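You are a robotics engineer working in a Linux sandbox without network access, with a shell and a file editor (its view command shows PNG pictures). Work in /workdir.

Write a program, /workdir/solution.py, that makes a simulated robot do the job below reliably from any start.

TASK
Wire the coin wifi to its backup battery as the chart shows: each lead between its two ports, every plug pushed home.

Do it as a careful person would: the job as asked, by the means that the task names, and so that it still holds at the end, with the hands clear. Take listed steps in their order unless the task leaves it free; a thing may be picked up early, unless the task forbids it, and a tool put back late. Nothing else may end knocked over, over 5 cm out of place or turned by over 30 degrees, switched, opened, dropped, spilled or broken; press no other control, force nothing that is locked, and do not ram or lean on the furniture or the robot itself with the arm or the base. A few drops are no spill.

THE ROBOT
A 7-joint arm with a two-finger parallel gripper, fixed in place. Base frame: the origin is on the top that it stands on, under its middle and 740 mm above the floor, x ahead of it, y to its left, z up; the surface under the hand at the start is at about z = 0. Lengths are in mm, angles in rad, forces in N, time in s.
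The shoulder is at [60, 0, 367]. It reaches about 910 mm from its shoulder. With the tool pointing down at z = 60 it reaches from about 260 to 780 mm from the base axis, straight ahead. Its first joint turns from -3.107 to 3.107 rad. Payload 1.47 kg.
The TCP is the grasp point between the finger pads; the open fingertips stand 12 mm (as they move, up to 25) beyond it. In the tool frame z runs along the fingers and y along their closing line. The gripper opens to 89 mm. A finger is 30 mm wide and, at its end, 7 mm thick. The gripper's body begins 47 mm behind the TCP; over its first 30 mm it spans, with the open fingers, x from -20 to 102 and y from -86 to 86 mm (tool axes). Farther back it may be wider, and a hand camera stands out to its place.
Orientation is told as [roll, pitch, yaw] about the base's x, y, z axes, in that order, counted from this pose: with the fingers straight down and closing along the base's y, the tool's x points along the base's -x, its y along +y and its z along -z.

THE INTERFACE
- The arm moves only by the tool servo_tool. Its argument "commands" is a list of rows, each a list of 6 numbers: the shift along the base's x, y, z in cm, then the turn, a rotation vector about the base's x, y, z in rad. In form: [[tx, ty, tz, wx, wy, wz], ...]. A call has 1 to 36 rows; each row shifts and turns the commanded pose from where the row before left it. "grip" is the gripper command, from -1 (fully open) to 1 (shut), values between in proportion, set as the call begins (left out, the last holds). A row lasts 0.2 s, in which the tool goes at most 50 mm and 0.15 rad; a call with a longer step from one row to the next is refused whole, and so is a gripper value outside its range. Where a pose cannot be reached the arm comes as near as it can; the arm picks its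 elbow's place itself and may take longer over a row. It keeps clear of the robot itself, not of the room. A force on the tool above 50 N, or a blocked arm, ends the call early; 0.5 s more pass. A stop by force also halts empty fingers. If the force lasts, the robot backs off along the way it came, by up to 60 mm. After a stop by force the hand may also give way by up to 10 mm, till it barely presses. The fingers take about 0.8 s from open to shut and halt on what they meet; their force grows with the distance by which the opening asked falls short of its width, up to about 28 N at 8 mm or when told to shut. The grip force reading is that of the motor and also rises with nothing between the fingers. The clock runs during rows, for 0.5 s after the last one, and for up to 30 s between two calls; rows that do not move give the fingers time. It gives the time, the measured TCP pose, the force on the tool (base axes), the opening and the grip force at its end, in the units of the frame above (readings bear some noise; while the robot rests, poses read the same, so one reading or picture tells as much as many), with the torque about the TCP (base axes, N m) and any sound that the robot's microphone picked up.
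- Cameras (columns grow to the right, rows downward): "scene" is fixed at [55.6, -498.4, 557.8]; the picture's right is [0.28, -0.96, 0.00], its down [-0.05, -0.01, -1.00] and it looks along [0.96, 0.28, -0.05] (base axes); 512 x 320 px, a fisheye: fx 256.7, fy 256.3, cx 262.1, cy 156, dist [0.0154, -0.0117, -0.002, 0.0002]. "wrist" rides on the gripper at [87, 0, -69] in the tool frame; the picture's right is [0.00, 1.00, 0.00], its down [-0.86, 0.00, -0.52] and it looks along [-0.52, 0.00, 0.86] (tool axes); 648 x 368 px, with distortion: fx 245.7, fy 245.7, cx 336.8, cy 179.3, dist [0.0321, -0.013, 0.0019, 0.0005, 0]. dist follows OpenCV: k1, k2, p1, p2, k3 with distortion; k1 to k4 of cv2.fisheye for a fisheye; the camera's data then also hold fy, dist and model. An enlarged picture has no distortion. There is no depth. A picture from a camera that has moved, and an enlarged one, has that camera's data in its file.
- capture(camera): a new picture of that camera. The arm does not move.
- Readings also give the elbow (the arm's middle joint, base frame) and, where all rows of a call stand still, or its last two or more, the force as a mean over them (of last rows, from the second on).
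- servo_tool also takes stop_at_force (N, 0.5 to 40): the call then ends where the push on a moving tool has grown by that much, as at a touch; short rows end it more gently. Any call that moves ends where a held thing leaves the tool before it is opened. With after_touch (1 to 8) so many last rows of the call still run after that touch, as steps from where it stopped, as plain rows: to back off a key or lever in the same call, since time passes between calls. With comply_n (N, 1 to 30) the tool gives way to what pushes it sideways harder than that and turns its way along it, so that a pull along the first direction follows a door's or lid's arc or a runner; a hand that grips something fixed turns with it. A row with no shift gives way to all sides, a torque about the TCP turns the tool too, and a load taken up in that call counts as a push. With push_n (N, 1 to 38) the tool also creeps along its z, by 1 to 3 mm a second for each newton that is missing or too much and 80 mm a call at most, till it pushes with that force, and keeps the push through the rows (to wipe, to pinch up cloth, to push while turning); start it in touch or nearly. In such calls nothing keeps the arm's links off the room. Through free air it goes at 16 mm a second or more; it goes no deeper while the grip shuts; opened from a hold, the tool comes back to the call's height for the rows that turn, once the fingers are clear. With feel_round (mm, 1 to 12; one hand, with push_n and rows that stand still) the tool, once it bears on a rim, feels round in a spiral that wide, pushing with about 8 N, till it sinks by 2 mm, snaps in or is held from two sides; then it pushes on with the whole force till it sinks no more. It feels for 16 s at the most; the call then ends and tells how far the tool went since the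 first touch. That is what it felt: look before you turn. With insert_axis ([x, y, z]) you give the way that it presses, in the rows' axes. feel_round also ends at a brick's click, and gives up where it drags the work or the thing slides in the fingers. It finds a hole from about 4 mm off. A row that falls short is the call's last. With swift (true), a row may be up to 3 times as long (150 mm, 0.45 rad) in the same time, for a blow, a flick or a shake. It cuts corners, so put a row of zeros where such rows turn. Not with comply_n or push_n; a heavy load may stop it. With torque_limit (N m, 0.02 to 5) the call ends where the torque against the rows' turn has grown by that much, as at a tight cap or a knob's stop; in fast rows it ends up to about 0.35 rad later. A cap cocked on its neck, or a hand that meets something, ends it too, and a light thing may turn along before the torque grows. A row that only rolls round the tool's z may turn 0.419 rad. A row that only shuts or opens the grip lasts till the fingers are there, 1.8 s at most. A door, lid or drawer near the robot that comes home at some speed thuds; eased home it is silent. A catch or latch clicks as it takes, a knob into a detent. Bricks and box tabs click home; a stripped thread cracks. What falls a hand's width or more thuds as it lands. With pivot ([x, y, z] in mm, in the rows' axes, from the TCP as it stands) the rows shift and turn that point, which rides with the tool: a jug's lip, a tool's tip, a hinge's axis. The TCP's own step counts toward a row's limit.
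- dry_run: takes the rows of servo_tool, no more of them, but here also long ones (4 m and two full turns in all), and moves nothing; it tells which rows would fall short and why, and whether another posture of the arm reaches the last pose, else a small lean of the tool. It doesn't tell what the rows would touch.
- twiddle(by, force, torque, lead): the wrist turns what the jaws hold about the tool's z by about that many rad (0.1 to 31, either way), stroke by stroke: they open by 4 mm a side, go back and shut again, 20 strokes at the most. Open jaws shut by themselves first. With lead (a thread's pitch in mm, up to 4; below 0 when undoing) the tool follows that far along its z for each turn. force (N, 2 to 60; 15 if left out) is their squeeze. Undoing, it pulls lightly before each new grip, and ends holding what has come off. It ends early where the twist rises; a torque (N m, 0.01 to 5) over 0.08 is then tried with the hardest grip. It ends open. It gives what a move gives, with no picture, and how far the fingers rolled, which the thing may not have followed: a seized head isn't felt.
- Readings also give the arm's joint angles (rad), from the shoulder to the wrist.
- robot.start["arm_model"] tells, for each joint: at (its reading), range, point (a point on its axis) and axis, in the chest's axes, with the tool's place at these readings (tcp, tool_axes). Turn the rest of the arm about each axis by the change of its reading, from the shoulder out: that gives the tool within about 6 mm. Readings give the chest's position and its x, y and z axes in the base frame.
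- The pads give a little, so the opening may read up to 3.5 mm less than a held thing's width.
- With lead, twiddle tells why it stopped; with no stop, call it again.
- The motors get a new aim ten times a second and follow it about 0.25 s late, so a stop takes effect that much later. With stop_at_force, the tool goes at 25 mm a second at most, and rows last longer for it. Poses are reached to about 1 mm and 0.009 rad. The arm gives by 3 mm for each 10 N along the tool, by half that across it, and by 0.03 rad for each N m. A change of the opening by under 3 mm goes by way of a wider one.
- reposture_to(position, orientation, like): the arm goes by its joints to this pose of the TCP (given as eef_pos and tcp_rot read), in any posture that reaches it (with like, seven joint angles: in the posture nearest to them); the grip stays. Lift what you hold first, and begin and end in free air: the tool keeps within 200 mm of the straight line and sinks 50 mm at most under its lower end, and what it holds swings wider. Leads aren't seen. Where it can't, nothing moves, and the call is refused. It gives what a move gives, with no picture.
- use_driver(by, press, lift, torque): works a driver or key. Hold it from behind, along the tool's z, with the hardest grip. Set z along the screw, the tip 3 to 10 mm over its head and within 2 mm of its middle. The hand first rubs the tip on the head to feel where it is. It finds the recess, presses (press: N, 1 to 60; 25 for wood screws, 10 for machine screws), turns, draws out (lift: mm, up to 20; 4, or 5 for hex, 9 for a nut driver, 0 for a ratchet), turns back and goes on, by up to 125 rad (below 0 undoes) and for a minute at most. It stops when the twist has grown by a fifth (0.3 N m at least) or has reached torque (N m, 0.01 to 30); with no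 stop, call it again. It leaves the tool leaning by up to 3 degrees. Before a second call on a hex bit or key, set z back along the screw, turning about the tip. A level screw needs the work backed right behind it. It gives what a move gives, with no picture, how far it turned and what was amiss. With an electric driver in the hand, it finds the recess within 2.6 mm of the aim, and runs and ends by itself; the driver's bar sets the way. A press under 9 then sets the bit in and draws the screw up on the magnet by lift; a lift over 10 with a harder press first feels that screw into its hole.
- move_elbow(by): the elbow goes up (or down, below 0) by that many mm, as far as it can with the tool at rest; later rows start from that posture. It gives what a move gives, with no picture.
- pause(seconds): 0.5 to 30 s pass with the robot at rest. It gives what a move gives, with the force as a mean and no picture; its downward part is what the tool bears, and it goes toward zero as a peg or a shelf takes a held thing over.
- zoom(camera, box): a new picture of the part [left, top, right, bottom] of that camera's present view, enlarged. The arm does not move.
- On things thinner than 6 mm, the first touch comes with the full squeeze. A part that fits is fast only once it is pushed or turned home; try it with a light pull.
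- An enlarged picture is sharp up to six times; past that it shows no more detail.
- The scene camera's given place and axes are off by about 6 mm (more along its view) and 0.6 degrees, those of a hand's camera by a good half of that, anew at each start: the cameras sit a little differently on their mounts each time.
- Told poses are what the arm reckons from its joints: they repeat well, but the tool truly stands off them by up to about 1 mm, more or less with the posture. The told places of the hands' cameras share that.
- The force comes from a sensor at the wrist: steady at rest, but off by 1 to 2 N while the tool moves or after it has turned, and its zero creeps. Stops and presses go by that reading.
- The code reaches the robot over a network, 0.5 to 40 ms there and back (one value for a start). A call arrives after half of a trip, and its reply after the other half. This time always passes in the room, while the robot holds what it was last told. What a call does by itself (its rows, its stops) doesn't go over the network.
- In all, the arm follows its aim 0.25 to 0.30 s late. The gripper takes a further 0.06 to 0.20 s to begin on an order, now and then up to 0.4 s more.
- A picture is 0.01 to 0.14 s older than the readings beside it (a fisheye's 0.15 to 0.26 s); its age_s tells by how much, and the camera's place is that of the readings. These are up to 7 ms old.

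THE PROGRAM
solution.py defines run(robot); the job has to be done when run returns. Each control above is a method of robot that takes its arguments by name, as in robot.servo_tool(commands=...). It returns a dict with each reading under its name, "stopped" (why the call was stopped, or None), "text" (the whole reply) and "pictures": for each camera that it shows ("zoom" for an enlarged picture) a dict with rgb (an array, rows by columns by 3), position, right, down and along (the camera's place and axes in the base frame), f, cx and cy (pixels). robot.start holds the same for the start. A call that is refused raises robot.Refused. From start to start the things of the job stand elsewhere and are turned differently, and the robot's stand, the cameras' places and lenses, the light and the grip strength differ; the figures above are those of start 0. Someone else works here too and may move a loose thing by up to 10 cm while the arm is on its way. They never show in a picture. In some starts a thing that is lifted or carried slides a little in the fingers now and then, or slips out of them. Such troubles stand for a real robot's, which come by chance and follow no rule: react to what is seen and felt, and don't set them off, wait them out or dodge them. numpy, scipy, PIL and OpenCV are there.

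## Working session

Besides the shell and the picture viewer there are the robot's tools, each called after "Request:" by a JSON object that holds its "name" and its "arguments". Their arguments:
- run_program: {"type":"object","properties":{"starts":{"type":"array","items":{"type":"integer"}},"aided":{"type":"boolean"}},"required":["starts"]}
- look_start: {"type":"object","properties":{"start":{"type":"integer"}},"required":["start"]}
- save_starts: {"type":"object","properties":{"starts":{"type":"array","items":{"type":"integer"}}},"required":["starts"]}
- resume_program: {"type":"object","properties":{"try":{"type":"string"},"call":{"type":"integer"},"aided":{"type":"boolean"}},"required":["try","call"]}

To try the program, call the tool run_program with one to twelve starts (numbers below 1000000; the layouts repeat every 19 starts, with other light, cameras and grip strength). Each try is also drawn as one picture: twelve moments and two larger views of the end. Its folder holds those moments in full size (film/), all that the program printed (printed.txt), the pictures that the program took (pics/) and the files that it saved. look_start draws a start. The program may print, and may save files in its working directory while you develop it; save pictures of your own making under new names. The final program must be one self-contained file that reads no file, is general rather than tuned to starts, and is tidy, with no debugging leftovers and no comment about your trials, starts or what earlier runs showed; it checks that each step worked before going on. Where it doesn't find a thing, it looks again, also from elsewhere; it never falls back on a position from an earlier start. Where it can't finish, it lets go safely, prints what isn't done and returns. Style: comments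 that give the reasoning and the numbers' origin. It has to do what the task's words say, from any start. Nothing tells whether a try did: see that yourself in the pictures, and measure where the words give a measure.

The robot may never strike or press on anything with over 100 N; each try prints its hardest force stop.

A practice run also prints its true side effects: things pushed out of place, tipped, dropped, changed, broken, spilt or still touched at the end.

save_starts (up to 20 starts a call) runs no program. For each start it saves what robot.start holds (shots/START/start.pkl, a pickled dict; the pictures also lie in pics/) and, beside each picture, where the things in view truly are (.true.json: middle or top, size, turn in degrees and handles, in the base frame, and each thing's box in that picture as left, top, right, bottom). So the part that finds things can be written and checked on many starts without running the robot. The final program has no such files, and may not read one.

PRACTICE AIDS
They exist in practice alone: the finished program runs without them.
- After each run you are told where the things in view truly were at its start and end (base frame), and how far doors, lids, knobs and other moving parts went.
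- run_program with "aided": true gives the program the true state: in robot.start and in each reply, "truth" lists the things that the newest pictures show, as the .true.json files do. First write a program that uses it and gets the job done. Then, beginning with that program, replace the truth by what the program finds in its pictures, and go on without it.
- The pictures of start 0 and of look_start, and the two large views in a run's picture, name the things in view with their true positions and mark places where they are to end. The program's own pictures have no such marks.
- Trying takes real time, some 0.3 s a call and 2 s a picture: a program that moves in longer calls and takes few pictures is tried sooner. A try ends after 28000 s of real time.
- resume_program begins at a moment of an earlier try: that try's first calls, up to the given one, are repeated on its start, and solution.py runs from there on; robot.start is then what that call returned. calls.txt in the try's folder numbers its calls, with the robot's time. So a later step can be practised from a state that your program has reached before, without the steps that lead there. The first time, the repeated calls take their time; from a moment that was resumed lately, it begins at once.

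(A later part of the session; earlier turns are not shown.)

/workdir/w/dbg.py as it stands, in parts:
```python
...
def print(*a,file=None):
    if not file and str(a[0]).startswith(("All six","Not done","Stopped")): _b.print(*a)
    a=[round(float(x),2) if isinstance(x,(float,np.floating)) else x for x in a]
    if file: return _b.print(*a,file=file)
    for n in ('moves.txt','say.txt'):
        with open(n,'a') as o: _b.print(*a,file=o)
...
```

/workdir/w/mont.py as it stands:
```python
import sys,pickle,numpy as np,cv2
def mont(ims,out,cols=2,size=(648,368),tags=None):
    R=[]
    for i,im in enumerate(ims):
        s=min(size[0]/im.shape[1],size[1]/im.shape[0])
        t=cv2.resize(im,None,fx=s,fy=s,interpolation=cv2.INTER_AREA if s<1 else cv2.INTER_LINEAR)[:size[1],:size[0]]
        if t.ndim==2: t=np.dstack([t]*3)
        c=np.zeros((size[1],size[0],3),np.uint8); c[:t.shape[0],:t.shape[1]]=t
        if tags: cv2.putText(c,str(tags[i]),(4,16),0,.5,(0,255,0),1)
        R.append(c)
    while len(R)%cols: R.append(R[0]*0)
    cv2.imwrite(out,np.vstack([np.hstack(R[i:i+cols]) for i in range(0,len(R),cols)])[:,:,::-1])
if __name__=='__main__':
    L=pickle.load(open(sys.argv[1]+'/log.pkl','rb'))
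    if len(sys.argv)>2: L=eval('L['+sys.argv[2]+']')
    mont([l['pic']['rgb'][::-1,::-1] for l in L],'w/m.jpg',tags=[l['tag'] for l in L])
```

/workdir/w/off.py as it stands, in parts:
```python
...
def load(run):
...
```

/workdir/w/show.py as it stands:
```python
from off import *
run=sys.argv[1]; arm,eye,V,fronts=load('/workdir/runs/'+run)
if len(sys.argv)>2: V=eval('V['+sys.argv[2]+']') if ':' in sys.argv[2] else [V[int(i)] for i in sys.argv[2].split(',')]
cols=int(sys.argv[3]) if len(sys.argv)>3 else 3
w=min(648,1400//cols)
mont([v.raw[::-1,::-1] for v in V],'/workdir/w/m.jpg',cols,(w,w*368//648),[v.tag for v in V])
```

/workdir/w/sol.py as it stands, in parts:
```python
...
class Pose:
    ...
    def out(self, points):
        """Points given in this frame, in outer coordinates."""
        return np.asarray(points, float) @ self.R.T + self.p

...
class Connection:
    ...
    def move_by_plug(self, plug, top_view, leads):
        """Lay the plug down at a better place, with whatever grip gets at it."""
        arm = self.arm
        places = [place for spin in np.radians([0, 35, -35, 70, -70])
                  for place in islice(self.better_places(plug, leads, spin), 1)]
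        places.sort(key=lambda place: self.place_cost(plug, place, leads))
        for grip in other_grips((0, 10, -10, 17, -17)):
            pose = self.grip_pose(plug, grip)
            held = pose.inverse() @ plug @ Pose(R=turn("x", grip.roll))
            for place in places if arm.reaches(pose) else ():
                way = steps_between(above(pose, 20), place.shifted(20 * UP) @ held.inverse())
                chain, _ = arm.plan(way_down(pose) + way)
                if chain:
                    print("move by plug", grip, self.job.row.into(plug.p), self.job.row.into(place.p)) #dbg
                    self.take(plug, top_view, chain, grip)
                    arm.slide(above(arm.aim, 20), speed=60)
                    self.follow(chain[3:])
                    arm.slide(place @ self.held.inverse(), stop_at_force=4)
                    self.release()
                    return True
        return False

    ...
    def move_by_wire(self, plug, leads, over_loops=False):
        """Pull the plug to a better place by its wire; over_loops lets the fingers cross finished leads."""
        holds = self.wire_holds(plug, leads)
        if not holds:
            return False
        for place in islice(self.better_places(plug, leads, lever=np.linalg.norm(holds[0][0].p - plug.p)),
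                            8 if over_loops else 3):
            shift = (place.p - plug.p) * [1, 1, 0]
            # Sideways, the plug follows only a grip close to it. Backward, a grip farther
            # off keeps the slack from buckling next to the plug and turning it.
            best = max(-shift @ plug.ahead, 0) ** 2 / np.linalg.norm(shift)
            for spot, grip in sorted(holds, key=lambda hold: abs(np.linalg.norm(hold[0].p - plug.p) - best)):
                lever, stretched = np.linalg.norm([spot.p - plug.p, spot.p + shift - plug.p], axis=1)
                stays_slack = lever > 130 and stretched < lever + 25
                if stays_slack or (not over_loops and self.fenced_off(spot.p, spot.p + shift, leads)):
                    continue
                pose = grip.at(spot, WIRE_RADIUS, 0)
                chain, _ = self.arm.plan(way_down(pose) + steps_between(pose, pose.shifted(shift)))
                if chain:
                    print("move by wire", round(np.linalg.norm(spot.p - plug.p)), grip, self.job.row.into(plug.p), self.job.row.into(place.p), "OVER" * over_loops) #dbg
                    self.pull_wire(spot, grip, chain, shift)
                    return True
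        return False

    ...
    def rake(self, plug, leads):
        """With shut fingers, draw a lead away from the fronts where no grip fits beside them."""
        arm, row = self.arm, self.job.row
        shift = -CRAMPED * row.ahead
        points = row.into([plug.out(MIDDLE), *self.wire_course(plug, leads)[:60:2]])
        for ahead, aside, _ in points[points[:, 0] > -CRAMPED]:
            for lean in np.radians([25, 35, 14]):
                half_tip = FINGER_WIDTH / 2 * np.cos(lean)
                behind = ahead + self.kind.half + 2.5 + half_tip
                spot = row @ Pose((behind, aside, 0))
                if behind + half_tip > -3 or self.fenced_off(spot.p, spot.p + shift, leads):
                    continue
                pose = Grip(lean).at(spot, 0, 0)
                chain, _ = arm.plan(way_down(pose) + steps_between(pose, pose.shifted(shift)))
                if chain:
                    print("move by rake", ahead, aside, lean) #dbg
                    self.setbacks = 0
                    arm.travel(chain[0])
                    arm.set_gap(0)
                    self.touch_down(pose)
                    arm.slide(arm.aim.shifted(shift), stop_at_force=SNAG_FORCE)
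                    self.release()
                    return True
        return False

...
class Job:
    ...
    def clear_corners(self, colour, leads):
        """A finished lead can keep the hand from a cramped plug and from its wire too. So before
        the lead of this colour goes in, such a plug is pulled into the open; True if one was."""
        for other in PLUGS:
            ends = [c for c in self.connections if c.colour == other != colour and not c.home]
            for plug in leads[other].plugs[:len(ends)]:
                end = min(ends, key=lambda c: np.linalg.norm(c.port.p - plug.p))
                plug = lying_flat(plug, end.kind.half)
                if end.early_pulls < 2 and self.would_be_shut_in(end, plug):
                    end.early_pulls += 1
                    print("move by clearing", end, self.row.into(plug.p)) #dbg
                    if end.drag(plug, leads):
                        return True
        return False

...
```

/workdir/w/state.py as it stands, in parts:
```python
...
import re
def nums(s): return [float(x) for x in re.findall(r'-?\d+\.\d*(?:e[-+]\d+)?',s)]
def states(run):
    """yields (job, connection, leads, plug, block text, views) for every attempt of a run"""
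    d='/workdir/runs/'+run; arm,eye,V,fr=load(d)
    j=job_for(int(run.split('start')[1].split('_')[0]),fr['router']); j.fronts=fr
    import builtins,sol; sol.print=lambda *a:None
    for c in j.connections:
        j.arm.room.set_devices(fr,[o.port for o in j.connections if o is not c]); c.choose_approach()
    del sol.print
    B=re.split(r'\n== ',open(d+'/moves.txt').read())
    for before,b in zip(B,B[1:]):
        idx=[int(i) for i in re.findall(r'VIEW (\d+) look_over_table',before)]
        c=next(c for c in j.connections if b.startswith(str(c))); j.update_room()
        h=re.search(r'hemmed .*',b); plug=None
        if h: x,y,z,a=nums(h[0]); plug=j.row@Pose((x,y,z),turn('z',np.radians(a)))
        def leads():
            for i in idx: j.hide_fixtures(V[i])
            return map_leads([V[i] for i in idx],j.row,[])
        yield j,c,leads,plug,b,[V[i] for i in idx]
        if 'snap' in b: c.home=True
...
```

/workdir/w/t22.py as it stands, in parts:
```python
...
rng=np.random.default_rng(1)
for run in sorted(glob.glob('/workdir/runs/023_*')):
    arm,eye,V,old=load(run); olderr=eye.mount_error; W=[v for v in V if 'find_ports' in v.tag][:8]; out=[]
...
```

```bash
cd /workdir/w; cat > brief.sh <<'E'
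#!/bin/bash
sed -E 's/wrist_=[^ ]* //; s/grip_f=[^ ]* //; s/ t=[0-9.]*//; s/np.float64//g; s/finger=/g=/; s/eef_po=//; s/tcp_ro=//; s/mean f=[^ ]* //; s/^servo //; s/take_posture //; s/ \{\}//; s/stoppe=stopped//; s/  */ /g'
E
chmod +x brief.sh; head -22 ../runs/025_start4029/moves.txt | ./brief.sh | cut -c1-300; echo; grep -n -B4 -A3 -E "exceed|above 50|50 N|over 50" ../runs/025_start4026/moves.txt | ./brief.sh | cut -c1-280 | head -12; grep -o -h -E "stoppe=[^;]*" ../runs/025_start4026/moves.txt | sed -E 's/[0-9]+/N/g' | cut -c1-90| sort | uniq -c;  python3 show.py 025_start4029 0:4 2
```

```text
VIEW 0 __init__<run
slide<rise [462.5,-8.6,429.9] [-0.002,0.002,0.002] force=[0.2,0.1,0.1] g=88.8 joint =[1.471,0.958,-2.122,1.944,0.787,1.763,2.409]
swing<swing [ 0.9 0.2 -1.19 2.06 0.34 1.61 2.44] stoppe=the force on the tool passed its limit at 50 N (the readings are from after the sto [436.2,-52.5,332.7] [0.194,0.311,0.019] force=[-0.4,2.2,2.1] g=88.8 joint =[1.225,0.656,-1.74,1.974,0.602,1.712,2.428] stops =1,the hardest at 50 N
swing<swing [ 1.47 0.96 -2.12 1.94 0.79 1.76 2.41] [462.1,-8.8,429.7] [-0.004,0.003,0.002] force=[0.3,0.0,-0.2] g=88.8 joint =[1.463,0.97,-2.124,1.943,0.794,1.772,2.403] stops =1,the hardest at 50 N
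Trying another way: a move ended early: the force on the tool passed its limit at 50 N (the readings are from after the stop); the commanded pose is now the measured one
swing<swing [ 0.89 0.21 -1.2 2.06 0.34 1.61 2.44] stoppe=the force on the tool passed its limit at 50 N (the readings are from after the sto [436.7,-51.6,333.6] [0.187,0.305,0.007] force=[1.0,2.1,3.5] g=89.2 joint =[1.232,0.675,-1.756,1.977,0.616,1.717,2.428] stops =2,the hardest at 50 N
swing<swing [ 1.46 0.97 -2.12 1.94 0.79 1.77 2.4 ] [461.8,-8.4,429.4] [-0.003,0.005,0.003] force=[-0.1,0.1,-0.2] g=88.8 joint =[1.457,0.979,-2.126,1.941,0.799,1.778,2.398] stops =2,the hardest at 50 N
Trying another way: a move ended early: the force on the tool passed its limit at 50 N (the readings are from after the stop); the commanded pose is now the measured one
swing<swing [ 0.89 0.21 -1.2 2.06 0.34 1.62 2.44] stoppe=the force on the tool passed its limit at 50 N (the readings are from after the sto [436.1,-52.3,333.6] [0.188,0.302,0.007] force=[1.2,2.1,3.4] g=89.2 joint =[1.232,0.684,-1.761,1.981,0.623,1.719,2.421] stops =3,the hardest at 50 N
swing<swing [ 1.46 0.98 -2.13 1.94 0.8 1.78 2.4 ] [461.3,-9.1,429.7] [-0.003,0.003,0.004] force=[0.1,0.1,-0.2] g=88.8 joint =[1.454,0.984,-2.128,1.941,0.803,1.784,2.391] stops =3,the hardest at 50 N
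Trying another way: a move ended early: the force on the tool passed its limit at 50 N (the readings are from after the stop); the commanded pose is now the measured one
swing<swing [ 1.01 0.2 -1.26 2.06 0.27 1.64 0.15] [392.8,-34.2,300.3] [0.112,-0.585,2.454] force=[-2.9,-5.2,17.2] g=88.8 joint =[0.974,0.162,-1.241,2.053,0.253,1.634,0.283] stops =3,the hardest at 50 N
swing<swing [ 0.56 -0.59 -0.39 2.18 -0.26 1.49 -2.09] stoppe=the force on the tool passed its limit at 57 N (the readings are from after the sto [386.2,-41.6,315.2] [-0.033,-0.665,2.707] force=[-3.3,2.1,-1.4] g=86.0 joint =[0.892,0.222,-1.213,1.986,0.276,1.752,0.016] stops =4,the hardest at 57 N
swing<swing [ 1.01 0.2 -1.26 2.06 0.27 1.64 0.15] [391.1,-27.5,293.8] [0.049,-0.599,2.611] force=[-2.7,3.3,1.0] g=83.5 joint =[0.984,0.176,-1.227,2.063,0.253,1.625,0.162] stops =4,the hardest at 57 N
Trying another way: a move ended early: the force on the tool passed its limit at 57 N (the readings are from after the stop); the commanded pose is now the measured one
swing<travel [ 1.4 -1. -0.77 2.12 -0.7 1.8 -1.61] [389.3,-7.7,449.6] [0.003,-0.051,-0.806] force=[-1.4,0.3,-0.7] g=83.5 joint =[1.349,-0.97,-0.764,2.131,-0.675,1.77,-1.639] stops =4,the hardest at 57 N
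settle<look [389.9,-6.7,450.3] [0.002,-0.051,-0.808] force=[-1.3,0.6,-0.6] g=83.5 joint =[1.353,-0.965,-0.766,2.126,-0.674,1.77,-1.637] stops =4,the hardest at 57 N
VIEW 1 find_row<survey
set_gap<survey {'grip': 0.4157303370786517} [389.9,-6.8,450.2] [0.003,-0.051,-0.808] force=[-1.2,0.5,-0.5] g=25.5 joint =[1.351,-0.965,-0.766,2.128,-0.674,1.77,-1.637] stops =4,the hardest at 57 N
swing<travel [ 0.66 0.5 -0.12 1.55 -0.07 1.19 -0.94] [566.5,284.7,262.0] [-0.003,-0.155,-1.62] force=[-2.4,0.9,-1.2] g=25.5 joint =[0.675,0.504,-0.148,1.541,-0.059,1.192,-0.955] stops =4,the hardest at 57 N
settle<look [566.2,284.4,262.3] [-0.002,-0.154,-1.62] force=[-2.5,1.0,-1.1] g=25.5 joint =[0.675,0.501,-0.148,1.545,-0.059,1.189,-0.955] stops =4,the hardest at 57 N
VIEW 2 find_ports<survey

56-servo slide<close_on [229.3,268.9,48.9] [-0.002,-0.436,2.252] force=[-0.2,0.0,-0.3] g=26.0 joint =[0.424,0.625,0.042,2.416,-2.011,-0.447,-2.902]
57-servo slide<close_on {'stop_at_force': 6} [228.8,268.8,30.1] [-0.003,-0.436,2.252] force=[-1.0,0.7,-0.5] g=26.0 joint =[0.281,0.7,0.18,2.389,-2.068,-0.351,-2.89]
58-servo set_gap<close_on {'grip': 1.0} [229.0,268.1,30.1] [-0.005,-0.431,2.253] force=[-2.8,0.4,-0.1] g=13.3 joint =[0.279,0.696,0.182,2.393,-2.066,-0.344,-2.894]
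59-closed False 13.3
60:servo slide<carry in row 3: the force on the tool passed its limit at 50 N (the readings are [231.8,264.6,37.6] [-0.014,-0.417,2.278] force=[-0.9,1.1,-1.0] g=13.3 joint =[0.298,0.665,0.169,2.384,-2.142,-0.36,-2.822] stops =1,the hardest at 50 N
61:servo slide<follow {'stop_at_force': 5.0} in row 1: the force on the tool changed by as much as was asked; the comman [231.8,265.1,38.0] [-0.012,-0.422,2.278] force=[-1.0,0.4,1.0] g=13.3 joint =[0.3,0.668,0.168,2.381,-2.145,-0.367,-2.82] stops =1,the hardest at 50 N
62:servo slide<follow [231.9,264.2,37.8] [-0.013,-0.417,2.274] force=[-1.7,2.2,-0.4] g=13.3 joint =[0.297,0.665,0.169,2.386,-2.142,-0.36,-2.82] stops =1,the hardest at 50 N
63-red lead to battery 12 V: the lead is snagged
64:servo set_gap<release {'grip': 0.4157303370786517} [231.9,264.1,37.9] [-0.013,-0.417,2.274] force=[-0.2,-0.3,0.7] g=26.0 joint =[0.297,0.663,0.171,2.386,-2.142,-0.358,-2.82] stops =1,the hardest at 50 N
65:servo slide<release [240.5,252.7,70.4] [-0.013,-0.417,2.274] force=[0.1,-0.5,-0.6] g=26.0 joint =[0.314,0.56,0.138,2.381,-2.293,-0.449,-2.651] stops =1,the hardest at 50 N
66:servo slide<rise [240.2,252.7,111.6] [-0.013,-0.417,2.274] force=[-0.3,-0.3,-0.1] g=26.0 joint =[0.4,0.426,0.077,2.389,-2.365,-0.553,-2.513] stops =1,the hardest at 50 N
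67:swing<travel [ 0.47 0.17 -0.15 2.69 -2.3 -0.53 -2.51] [207.1,191.7,135.1] [0.023,-0.37,2.047] force=[0.5,-0.7,-0.1] g=26.0 joint =[0.445,0.166,-0.126,2.684,-2.314,-0.531,-2.501] stops =1,the hardest at 50 N
     16 stoppe=stopped in row N: the force on the tool changed by as much as was asked
      1 stoppe=stopped in row N: the force on the tool passed its limit at N N (the readings are  
```

View /workdir/w/m.jpg

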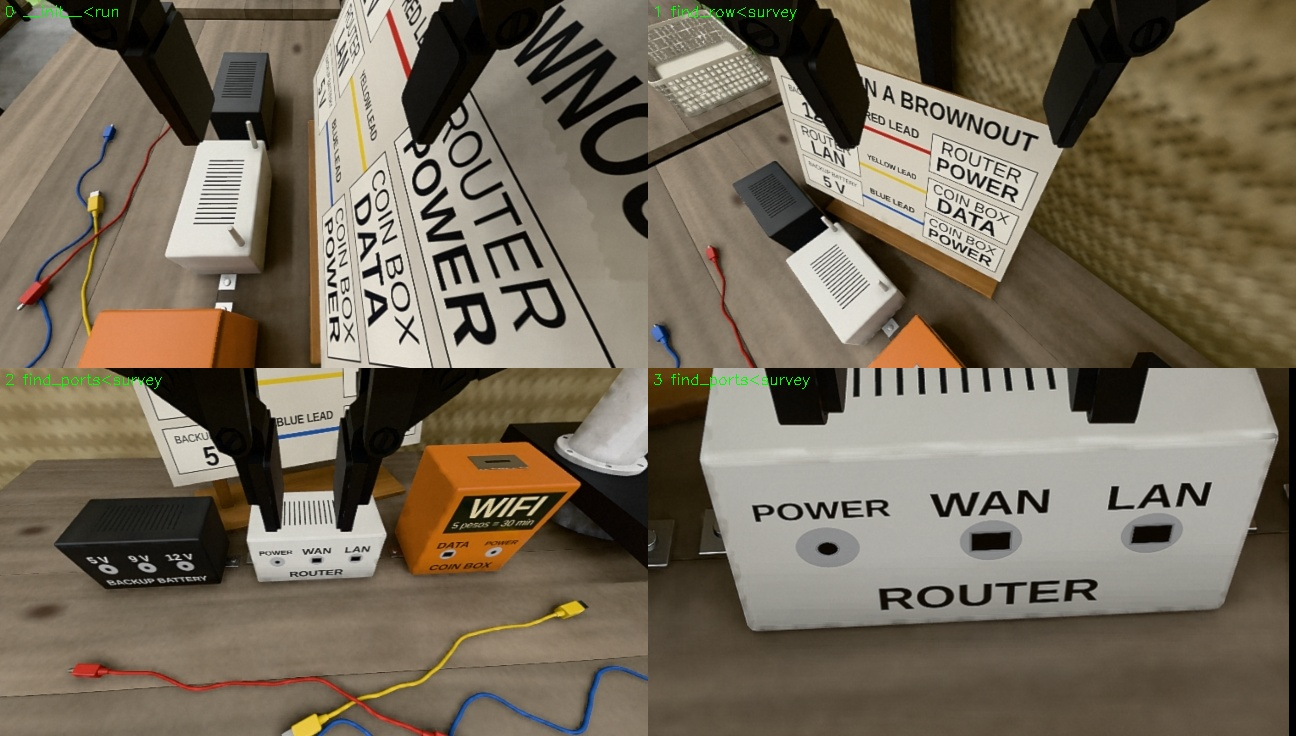

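```bash
cd /workdir/w; cat > ev.py <<'E'
"""ev.py NNN_startS...: one line per attempt"""
import sys,re,glob
for d in [x for a in sys.argv[1:] for x in sorted(glob.glob('/workdir/runs/'+a))]:
    B=re.split(r'\n== ',open(d+'/moves.txt').read()); print('---',d.split('/')[-1]); out=[]
    for before,b in zip(B,B[1:]):
        w=b.split('\n')[0].split(); v=re.findall(r'VIEW (\d+) look_over',before)[-1]
        s=f'{v}{w[0][0]}{w[3][0].upper()}'
        N=lambda t:[round(float(x)) for x in re.findall(r'-?\d+\.\d*(?:e[-+]\d+)?',t)]
        for l in b.split('\n'):
            if l.startswith('hemmed'): n=N(l); s+=f" {'H' if 'hemmed True' in l else ''}{'' if 'chain True' in l else 'X'}({n[0]},{n[1]},{n[3]}d)"
            elif l.startswith('move by clearing'): s+=f" clr-{l.split()[3][0]}{tuple(N(l)[:2])}".replace(', ',',')
            elif l.startswith('move by wire'): n=N(l[l.index('['):]); s+=f" w{l.split()[3]}>{n[3]},{n[4]}{'O' if 'OVER' in l else ''}"
            elif l.startswith('move by plug'): n=N(l[l.index('['):]); s+=f" p>{n[3]},{n[4]}"
            elif l.startswith('move by rake'): s+=' rake'
            elif l.startswith('felt'): s+=' felt'
            elif l.startswith('Trying'): s+=' way'
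            elif 'passed its limit' in l: s+=' FORCE'
            elif l.startswith('in port') and N(l)[0]<1: s+=' out:'+l.split()[2][0]+l.split()[5][0]
            elif re.match(r'\w+ lead to .*: ',l): s+=' !'+'_'.join(x for x in l.split(': ')[1].split() if x not in('the','a','is','was'))[:18]
            elif 'release<finish' in l or ('set_gap<release' in l and 'snap' in b and ' IN' not in s): s+=' IN'
        out.append(s)
    print('; '.join(out))
E
python3 ev.py 025_start5025 025_start4036 025_start4025 025_start5024 025_start4035
```

```text
--- 025_start5025
16rB (-174,253,94d) IN; 22rR (-144,-152,-82d) IN; 28yR H(-135,76,99d) w58>-148,28; 32yR (-151,31,103d) IN; 38yC (-139,-372,-81d) IN; 44bB H(-107,189,104d) w57>-142,224; 48bB H(-144,222,108d) w87>-96,235; 52bB H(-123,219,116d) w72>-171,206; 56bB H(-163,209,110d) !plug_slipped_out_o; 60bC (-100,-457,-107d) !move_refused; 64bC (-143,-336,-90d) IN; 70bB (-185,193,133d) IN out:rb; 85rB out:rb !plug_hidden_and_it; 91rB out:rb !plug_hidden_and_it; 97rB out:rb !plug_hidden_and_it; 103rB out:rb !plug_hidden_and_it; 109rB out:rb !plug_hidden_and_it; 115rB out:rb !plug_hidden_and_it; 121rB out:rb !plug_hidden_and_it; 127rB out:rb !plug_hidden_and_it; 133rB out:rb !plug_hidden_and_it; 139rB out:rb !plug_hidden_and_it; 145rB out:rb !plug_hidden_and_it; 151rB out:rb !plug_hidden_and_it; 157rB out:rb !plug_hidden_and_it
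--- 025_start4036
25rR H(-198,-153,-105d) w109>-156,-79; 29rR (-155,-80,-105d) IN clr-r(8,351) w103>-66,309 clr-r(-36,296) w57>-61,252; 41yR (-50,183,52d) felt felt felt !plug_does_not_go_i; 51yR (-76,-76,-45d) felt felt felt !plug_does_not_go_i; 61yC (-125,-193,-83d) felt felt felt !plug_does_not_go_i; 71yC (-71,-198,-30d) felt felt felt !plug_does_not_go_i; 81yC (-75,-199,-32d) w56>-118,-174; 85yC (-138,-196,-72d) IN; 91bB X(-114,353,74d) w130>-71,328; 95bB X(-113,337,98d) p>-88,293; 99bB (-91,310,74d) IN; 105bC (-216,-214,-84d) IN; 111rB H(-100,253,69d) w89>-143,180; 115rB (-95,149,36d) felt !plug_slipped_out_o; 124rB !fingers_closed_to_; 130rB !fingers_closed_to_; 133yR (-37,-135,-41d) w47>-62,-92; 137yR (-41,-123,-43d) felt felt felt !plug_does_not_go_i; 147yR (-63,-93,-40d) felt felt felt !plug_does_not_go_i; 157yR (-46,-92,-23d) felt felt felt !plug_does_not_go_i; 170rB !fingers_closed_to_; 176rB !fingers_closed_to_; 182rB !fingers_closed_to_; 188rB !fingers_closed_to_; 191yR (-53,-91,-25d) !two_looks_at_plug_; 195yR (-54,-88,-29d) !two_looks_at_plug_; 199yR (-54,-90,-21d) felt felt felt !plug_does_not_go_i; 209yR (-48,-95,-28d) w43>-23,-52; 216rB !fingers_closed_to_; 222rB !fingers_closed_to_; 228rB !fingers_closed_to_; 234rB !fingers_closed_to_; 237yR (-38,-73,-16d) felt felt felt !plug_does_not_go_i; 247yR (-50,-82,-20d) felt felt felt !plug_does_not_go_i; 257yR (-54,-88,-20d) felt felt felt !plug_does_not_go_i; 267yR (-68,-87,-29d) !two_looks_at_plug_
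--- 025_start4025
13rB X(-50,267,83d) w87>-75,224; 17rB (-81,230,90d) IN; 23rR (-107,-157,-74d) IN; 29yR H(-111,90,85d) w175>-112,-80; 33yR H(-94,-82,73d) w114>-154,-186; 37yR H(-138,-191,59d) w113>-198,-295; 44yR H(-195,-295,53d) !lead_snagged; 48yC (-205,-629,-75d) IN; 56bB H(-122,-154,41d) w58>-165,-179; 62bB H(-166,-164,39d) w57>-216,-164; 69bB H(-233,-128,69d) w57>-258,-172; 76bB H(-274,-137,91d) IN; 84bC (-279,-319,-98d) IN; 90yR H(-190,127,99d) w241>-165,83; 94yR H(-167,109,104d) w217>-142,65; 98yR H(-161,74,70d) w58>-118,49; 102yR H(-119,49,55d) !plug_slipped_out_o; 106yR H(-110,70,59d) w56>-154,45; 110yR H(-155,45,60d) w55>-180,2; 114yR H(-182,4,62d) w58>-207,-40; 118yR H(-211,-37,65d) IN out:bb; 133bB out:bb w153>-110,247O; 140bB out:bb; 152bB out:bb w171>-107,247O; 159bB out:bb; 171bB out:bb w213>-110,250O; 178bB
--- 025_start5024
25rR H(-229,-140,-125d) w88>-156,-98 clr-y(-51,87) w146>-221,87; 34rR (-176,-110,-54d) IN; 40yR (-160,87,28d) IN; 46yC H(-191,-209,-48d) w83>-191,-159; 50yC (-217,-173,-67d) !fingers_met_someth; 54yC (-217,-174,-68d) !fingers_met_someth; 58yC (-217,-174,-68d) w53>-242,-130; 65bB X(-111,345,54d) w148>-86,302; 72bB X(-127,323,73d) p>-84,298; 79bB (-78,307,51d) IN; 88bC H(-255,-145,-66d) w130>-181,-102; 95bC H(-256,-100,-111d) w147>-183,-58; 102bC (-244,-13,-147d) IN; 108rB (-62,213,23d) IN; 117yC H(-237,-119,-78d) w58>-237,-69; 124yC H(-246,-69,-83d) w59>-246,-19; 131yC H(-269,-17,-98d) w59>-244,27; 138yC H(-270,33,-110d) IN
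--- 025_start4035
22rB (-145,214,85d) IN; 28rR H(-165,-169,-90d) w278>-208,-96; 32rR H(-187,-110,-101d) w199>-230,-37; 36rR (-220,-40,-105d) IN; 42yR H(-90,162,50d) w149>-237,77; 46yR H(-159,113,35d) IN; 52yC (-196,-212,-44d) IN; 61bB X(-141,385,114d) w90>-140,265; 68bB X(-213,297,155d) w57>-213,247; 72bB (-216,252,160d) IN; 81bC (-265,-111,-152d) !move_refused; 85bC H(-219,-161,-118d) w56>-219,-111; 92bC (-250,-87,-160d) !move_refused; 96bC H(-212,-160,-118d) !move_refused; 100bC H(-213,-151,-114d) IN
```

```bash
cd /workdir/w; sed -n '/VIEW 58 /,/VIEW 59 /p' ../runs/025_start5025/moves.txt | ./brief.sh | sed 's/joint =[^ ]*//' | cut -c1-200; grep -n "heard" ../runs/025_start5025/moves.txt | ./brief.sh | sed 's/joint =[^ ]*//' | grep -v "press" | cut -c1-220 | head -5; cat > mv.py <<'E'
"""mv.py cols run:i,j run:k ..."""
from off import *
ims=[];tags=[]
for a in sys.argv[2:]:
    r,l=a.split(':'); V=load(glob.glob('/workdir/runs/*start'+r)[-1])[2]
    for i in l.split(','): ims.append(V[int(i)].raw[::-1,::-1]); tags.append(r+' '+V[int(i)].tag)
cols=int(sys.argv[1]); w=min(648,1400//cols); mont(ims,'/workdir/w/m.jpg',cols,(w,w*368//648),tags)
E
python3 mv.py 3 5025:44,57,58,59,69,80 4025:103,119,128
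```

```text
VIEW 58 zoom_on<take
both 1.0 [224.51 97.7 5.12] [ -0.41 -2.94 155.03]
slide<close_on [245.9,87.8,51.1] [0.0,-0.246,2.707] force=[-0.2,2.1,1.4] g=25.9 
slide<close_on {'stop_at_force': 6} [247.0,87.7,33.7] [-0.005,-0.242,2.707] force=[2.3,1.4,1.9] g=26.3 
set_gap<close_on {'grip': 1.0} [248.9,89.0,33.6] [-0.009,-0.242,2.705] force=[4.4,3.4,2.3] g=13.3 
closed True 13.3
slide<carry [259.8,81.1,38.9] [0.0,-0.248,2.703] force=[0.1,0.5,0.2] g=13.3 
slide<follow {'stop_at_force': 5.0} in row 2: the force on the tool changed by as much as was asked; the comman [254.7,84.2,67.3] [0.0,-0.248,2.703] force=[-0.1,0.4,0.0] g=3.6 
blue lead to battery 5 V: the plug slipped out of the fingers
set_gap<release {'grip': 0.4157303370786517} [254.7,84.2,67.3] [0.0,-0.248,2.703] force=[-0.4,-0.1,-0.1] g=25.6 
slide<release [262.7,80.1,100.6] [-0.002,-0.248,2.703] force=[-0.1,0.1,-0.1] g=25.6 
slide<rise [262.6,80.2,111.4] [0.0,-0.248,2.703] force=[0.1,0.2,0.2] g=25.6 
swing<travel [ 1.19 -0.83 -0.86 2.59 1.02 0.15 0.76] [507.6,148.3,453.9] [-1.093,-0.836,2.124] force=[-0.6,-0.3,-0.1] g=25.6  heard=pop
swing<travel [ 0.29 -0.61 0.17 2.62 0.07 1.21 2.76] [306.5,122.1,308.9] [-0.002,0.085,0.784] force=[0.1,-1.3,-0.8] g=25.6 
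settle<look [306.3,122.0,308.7] [-0.002,0.085,0.784] force=[0.1,-1.4,-0.5] g=25.6 
VIEW 59 look_over_table<work_on
396:swing<travel [ 1.19 -0.83 -0.86 2.59 1.02 0.15 0.76] [507.6,148.3,453.9] [-1.093,-0.836,2.124] force=[-0.6,-0.3,-0.1] g=25.6  heard=pop
```

View /workdir/w/m.jpg

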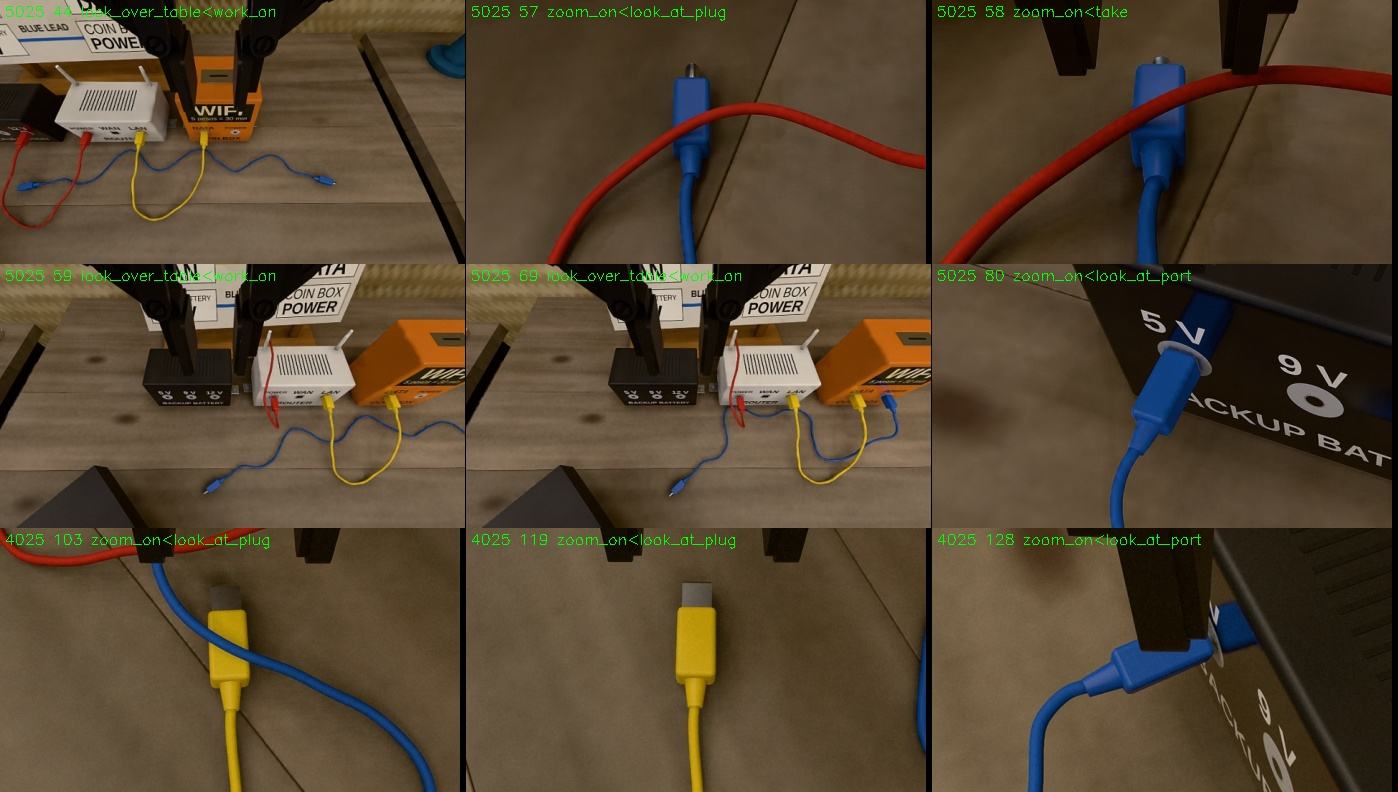

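```bash
cd /workdir/w; sed -n '/VIEW 42 /,/VIEW 46 /p;/VIEW 116 /,/VIEW 125 /p' ../runs/025_start4036/moves.txt | grep -E "^(VIEW|both|closed|held|port|push|felt|in port|red|top)" | grep -v look_over | cut -c1-110 | sed 's/  */ /g'; head -60 ../runs/025_start4036/say.txt | grep -E "^move" | sed -E 's/Grip.*False\)//; s/  */ /g' | head -9; python3 mv.py 3 4036:42,43,44,45,50,117,118,120,125
```

```text
VIEW 42 zoom_on<look_at_plug
top 1.0 [0.36 0.01 1.08]
VIEW 43 zoom_on<take
both 1.0 [216.97 339.6 7.81] [ -0.44 1. 141.69]
closed False 15.2
VIEW 44 measure_held<line_up
held [ 0.23 -0. 0.2 ] 0.91
VIEW 45 line_up<insert
port 0.9 [0. 0.1 0.68]
push [-12.29 -0.73 0.12] [-1. 0.3 0.4]
felt [-12.08 -0.85 0.07] 
push [-12.29 -1.56 -0.57] [-2.5 0.6 0.5]
VIEW 46 measure_held<line_up
VIEW 116 zoom_on<look_at_plug
top 1.0 [ 0.46 -0.57 0.77]
VIEW 117 zoom_on<take
both 1.0 [251.09 294.38 6.24] [ -0.26 1.96 126.43]
closed True 13.3
VIEW 118 measure_held<line_up
held [ 1.65 -0. 4.4 ] -1.93
VIEW 119 line_up<insert
port 0.97 [0. 0.22 0.26]
push [-9.56 -0.31 -2.34] [-0.5 -1. -1.9]
felt [-4.23 -7.38 2.65] 
push [ 4.2 -6.11 2.78] [-0.3 0.7 2. ]
push [ 6.49 -6.52 2.62] [-0.7 0.5 1.9]
push [ 6.41 -6.71 2.72] [-1. 0.5 1.6]
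red lead to battery 12 V: the plug slipped out of the fingers
VIEW 125 zoom_on<look_at_port
move by clearing yellow lead to coin box DATA [ -23.52 -325.75 7.5 ]
move by wire 175 [ -23.52 -325.75 7.5 ] [-127.33 -265.55 7.5 ] 
move by clearing blue lead to battery 5 V [-132.23 455.11 6.5 ]
move by wire 192 [-132.23 455.11 6.5 ] [-89.88 381.42 6.5 ] 
move by clearing blue lead to battery 5 V [-135.36 387.92 6.5 ]
move by wire 127 [-135.36 387.92 6.5 ] [-135.59 267.92 6.5 ] 
move by clearing yellow lead to router LAN [-50.45 113.64 7.5 ]
move by wire 215 [-50.45 113.64 7.5 ] [-124.14 71.28 7.5 ] 
move by wire 109 [-198.16 -152.58 6.23] [-155.52 -79.05 6.5 ] 
```

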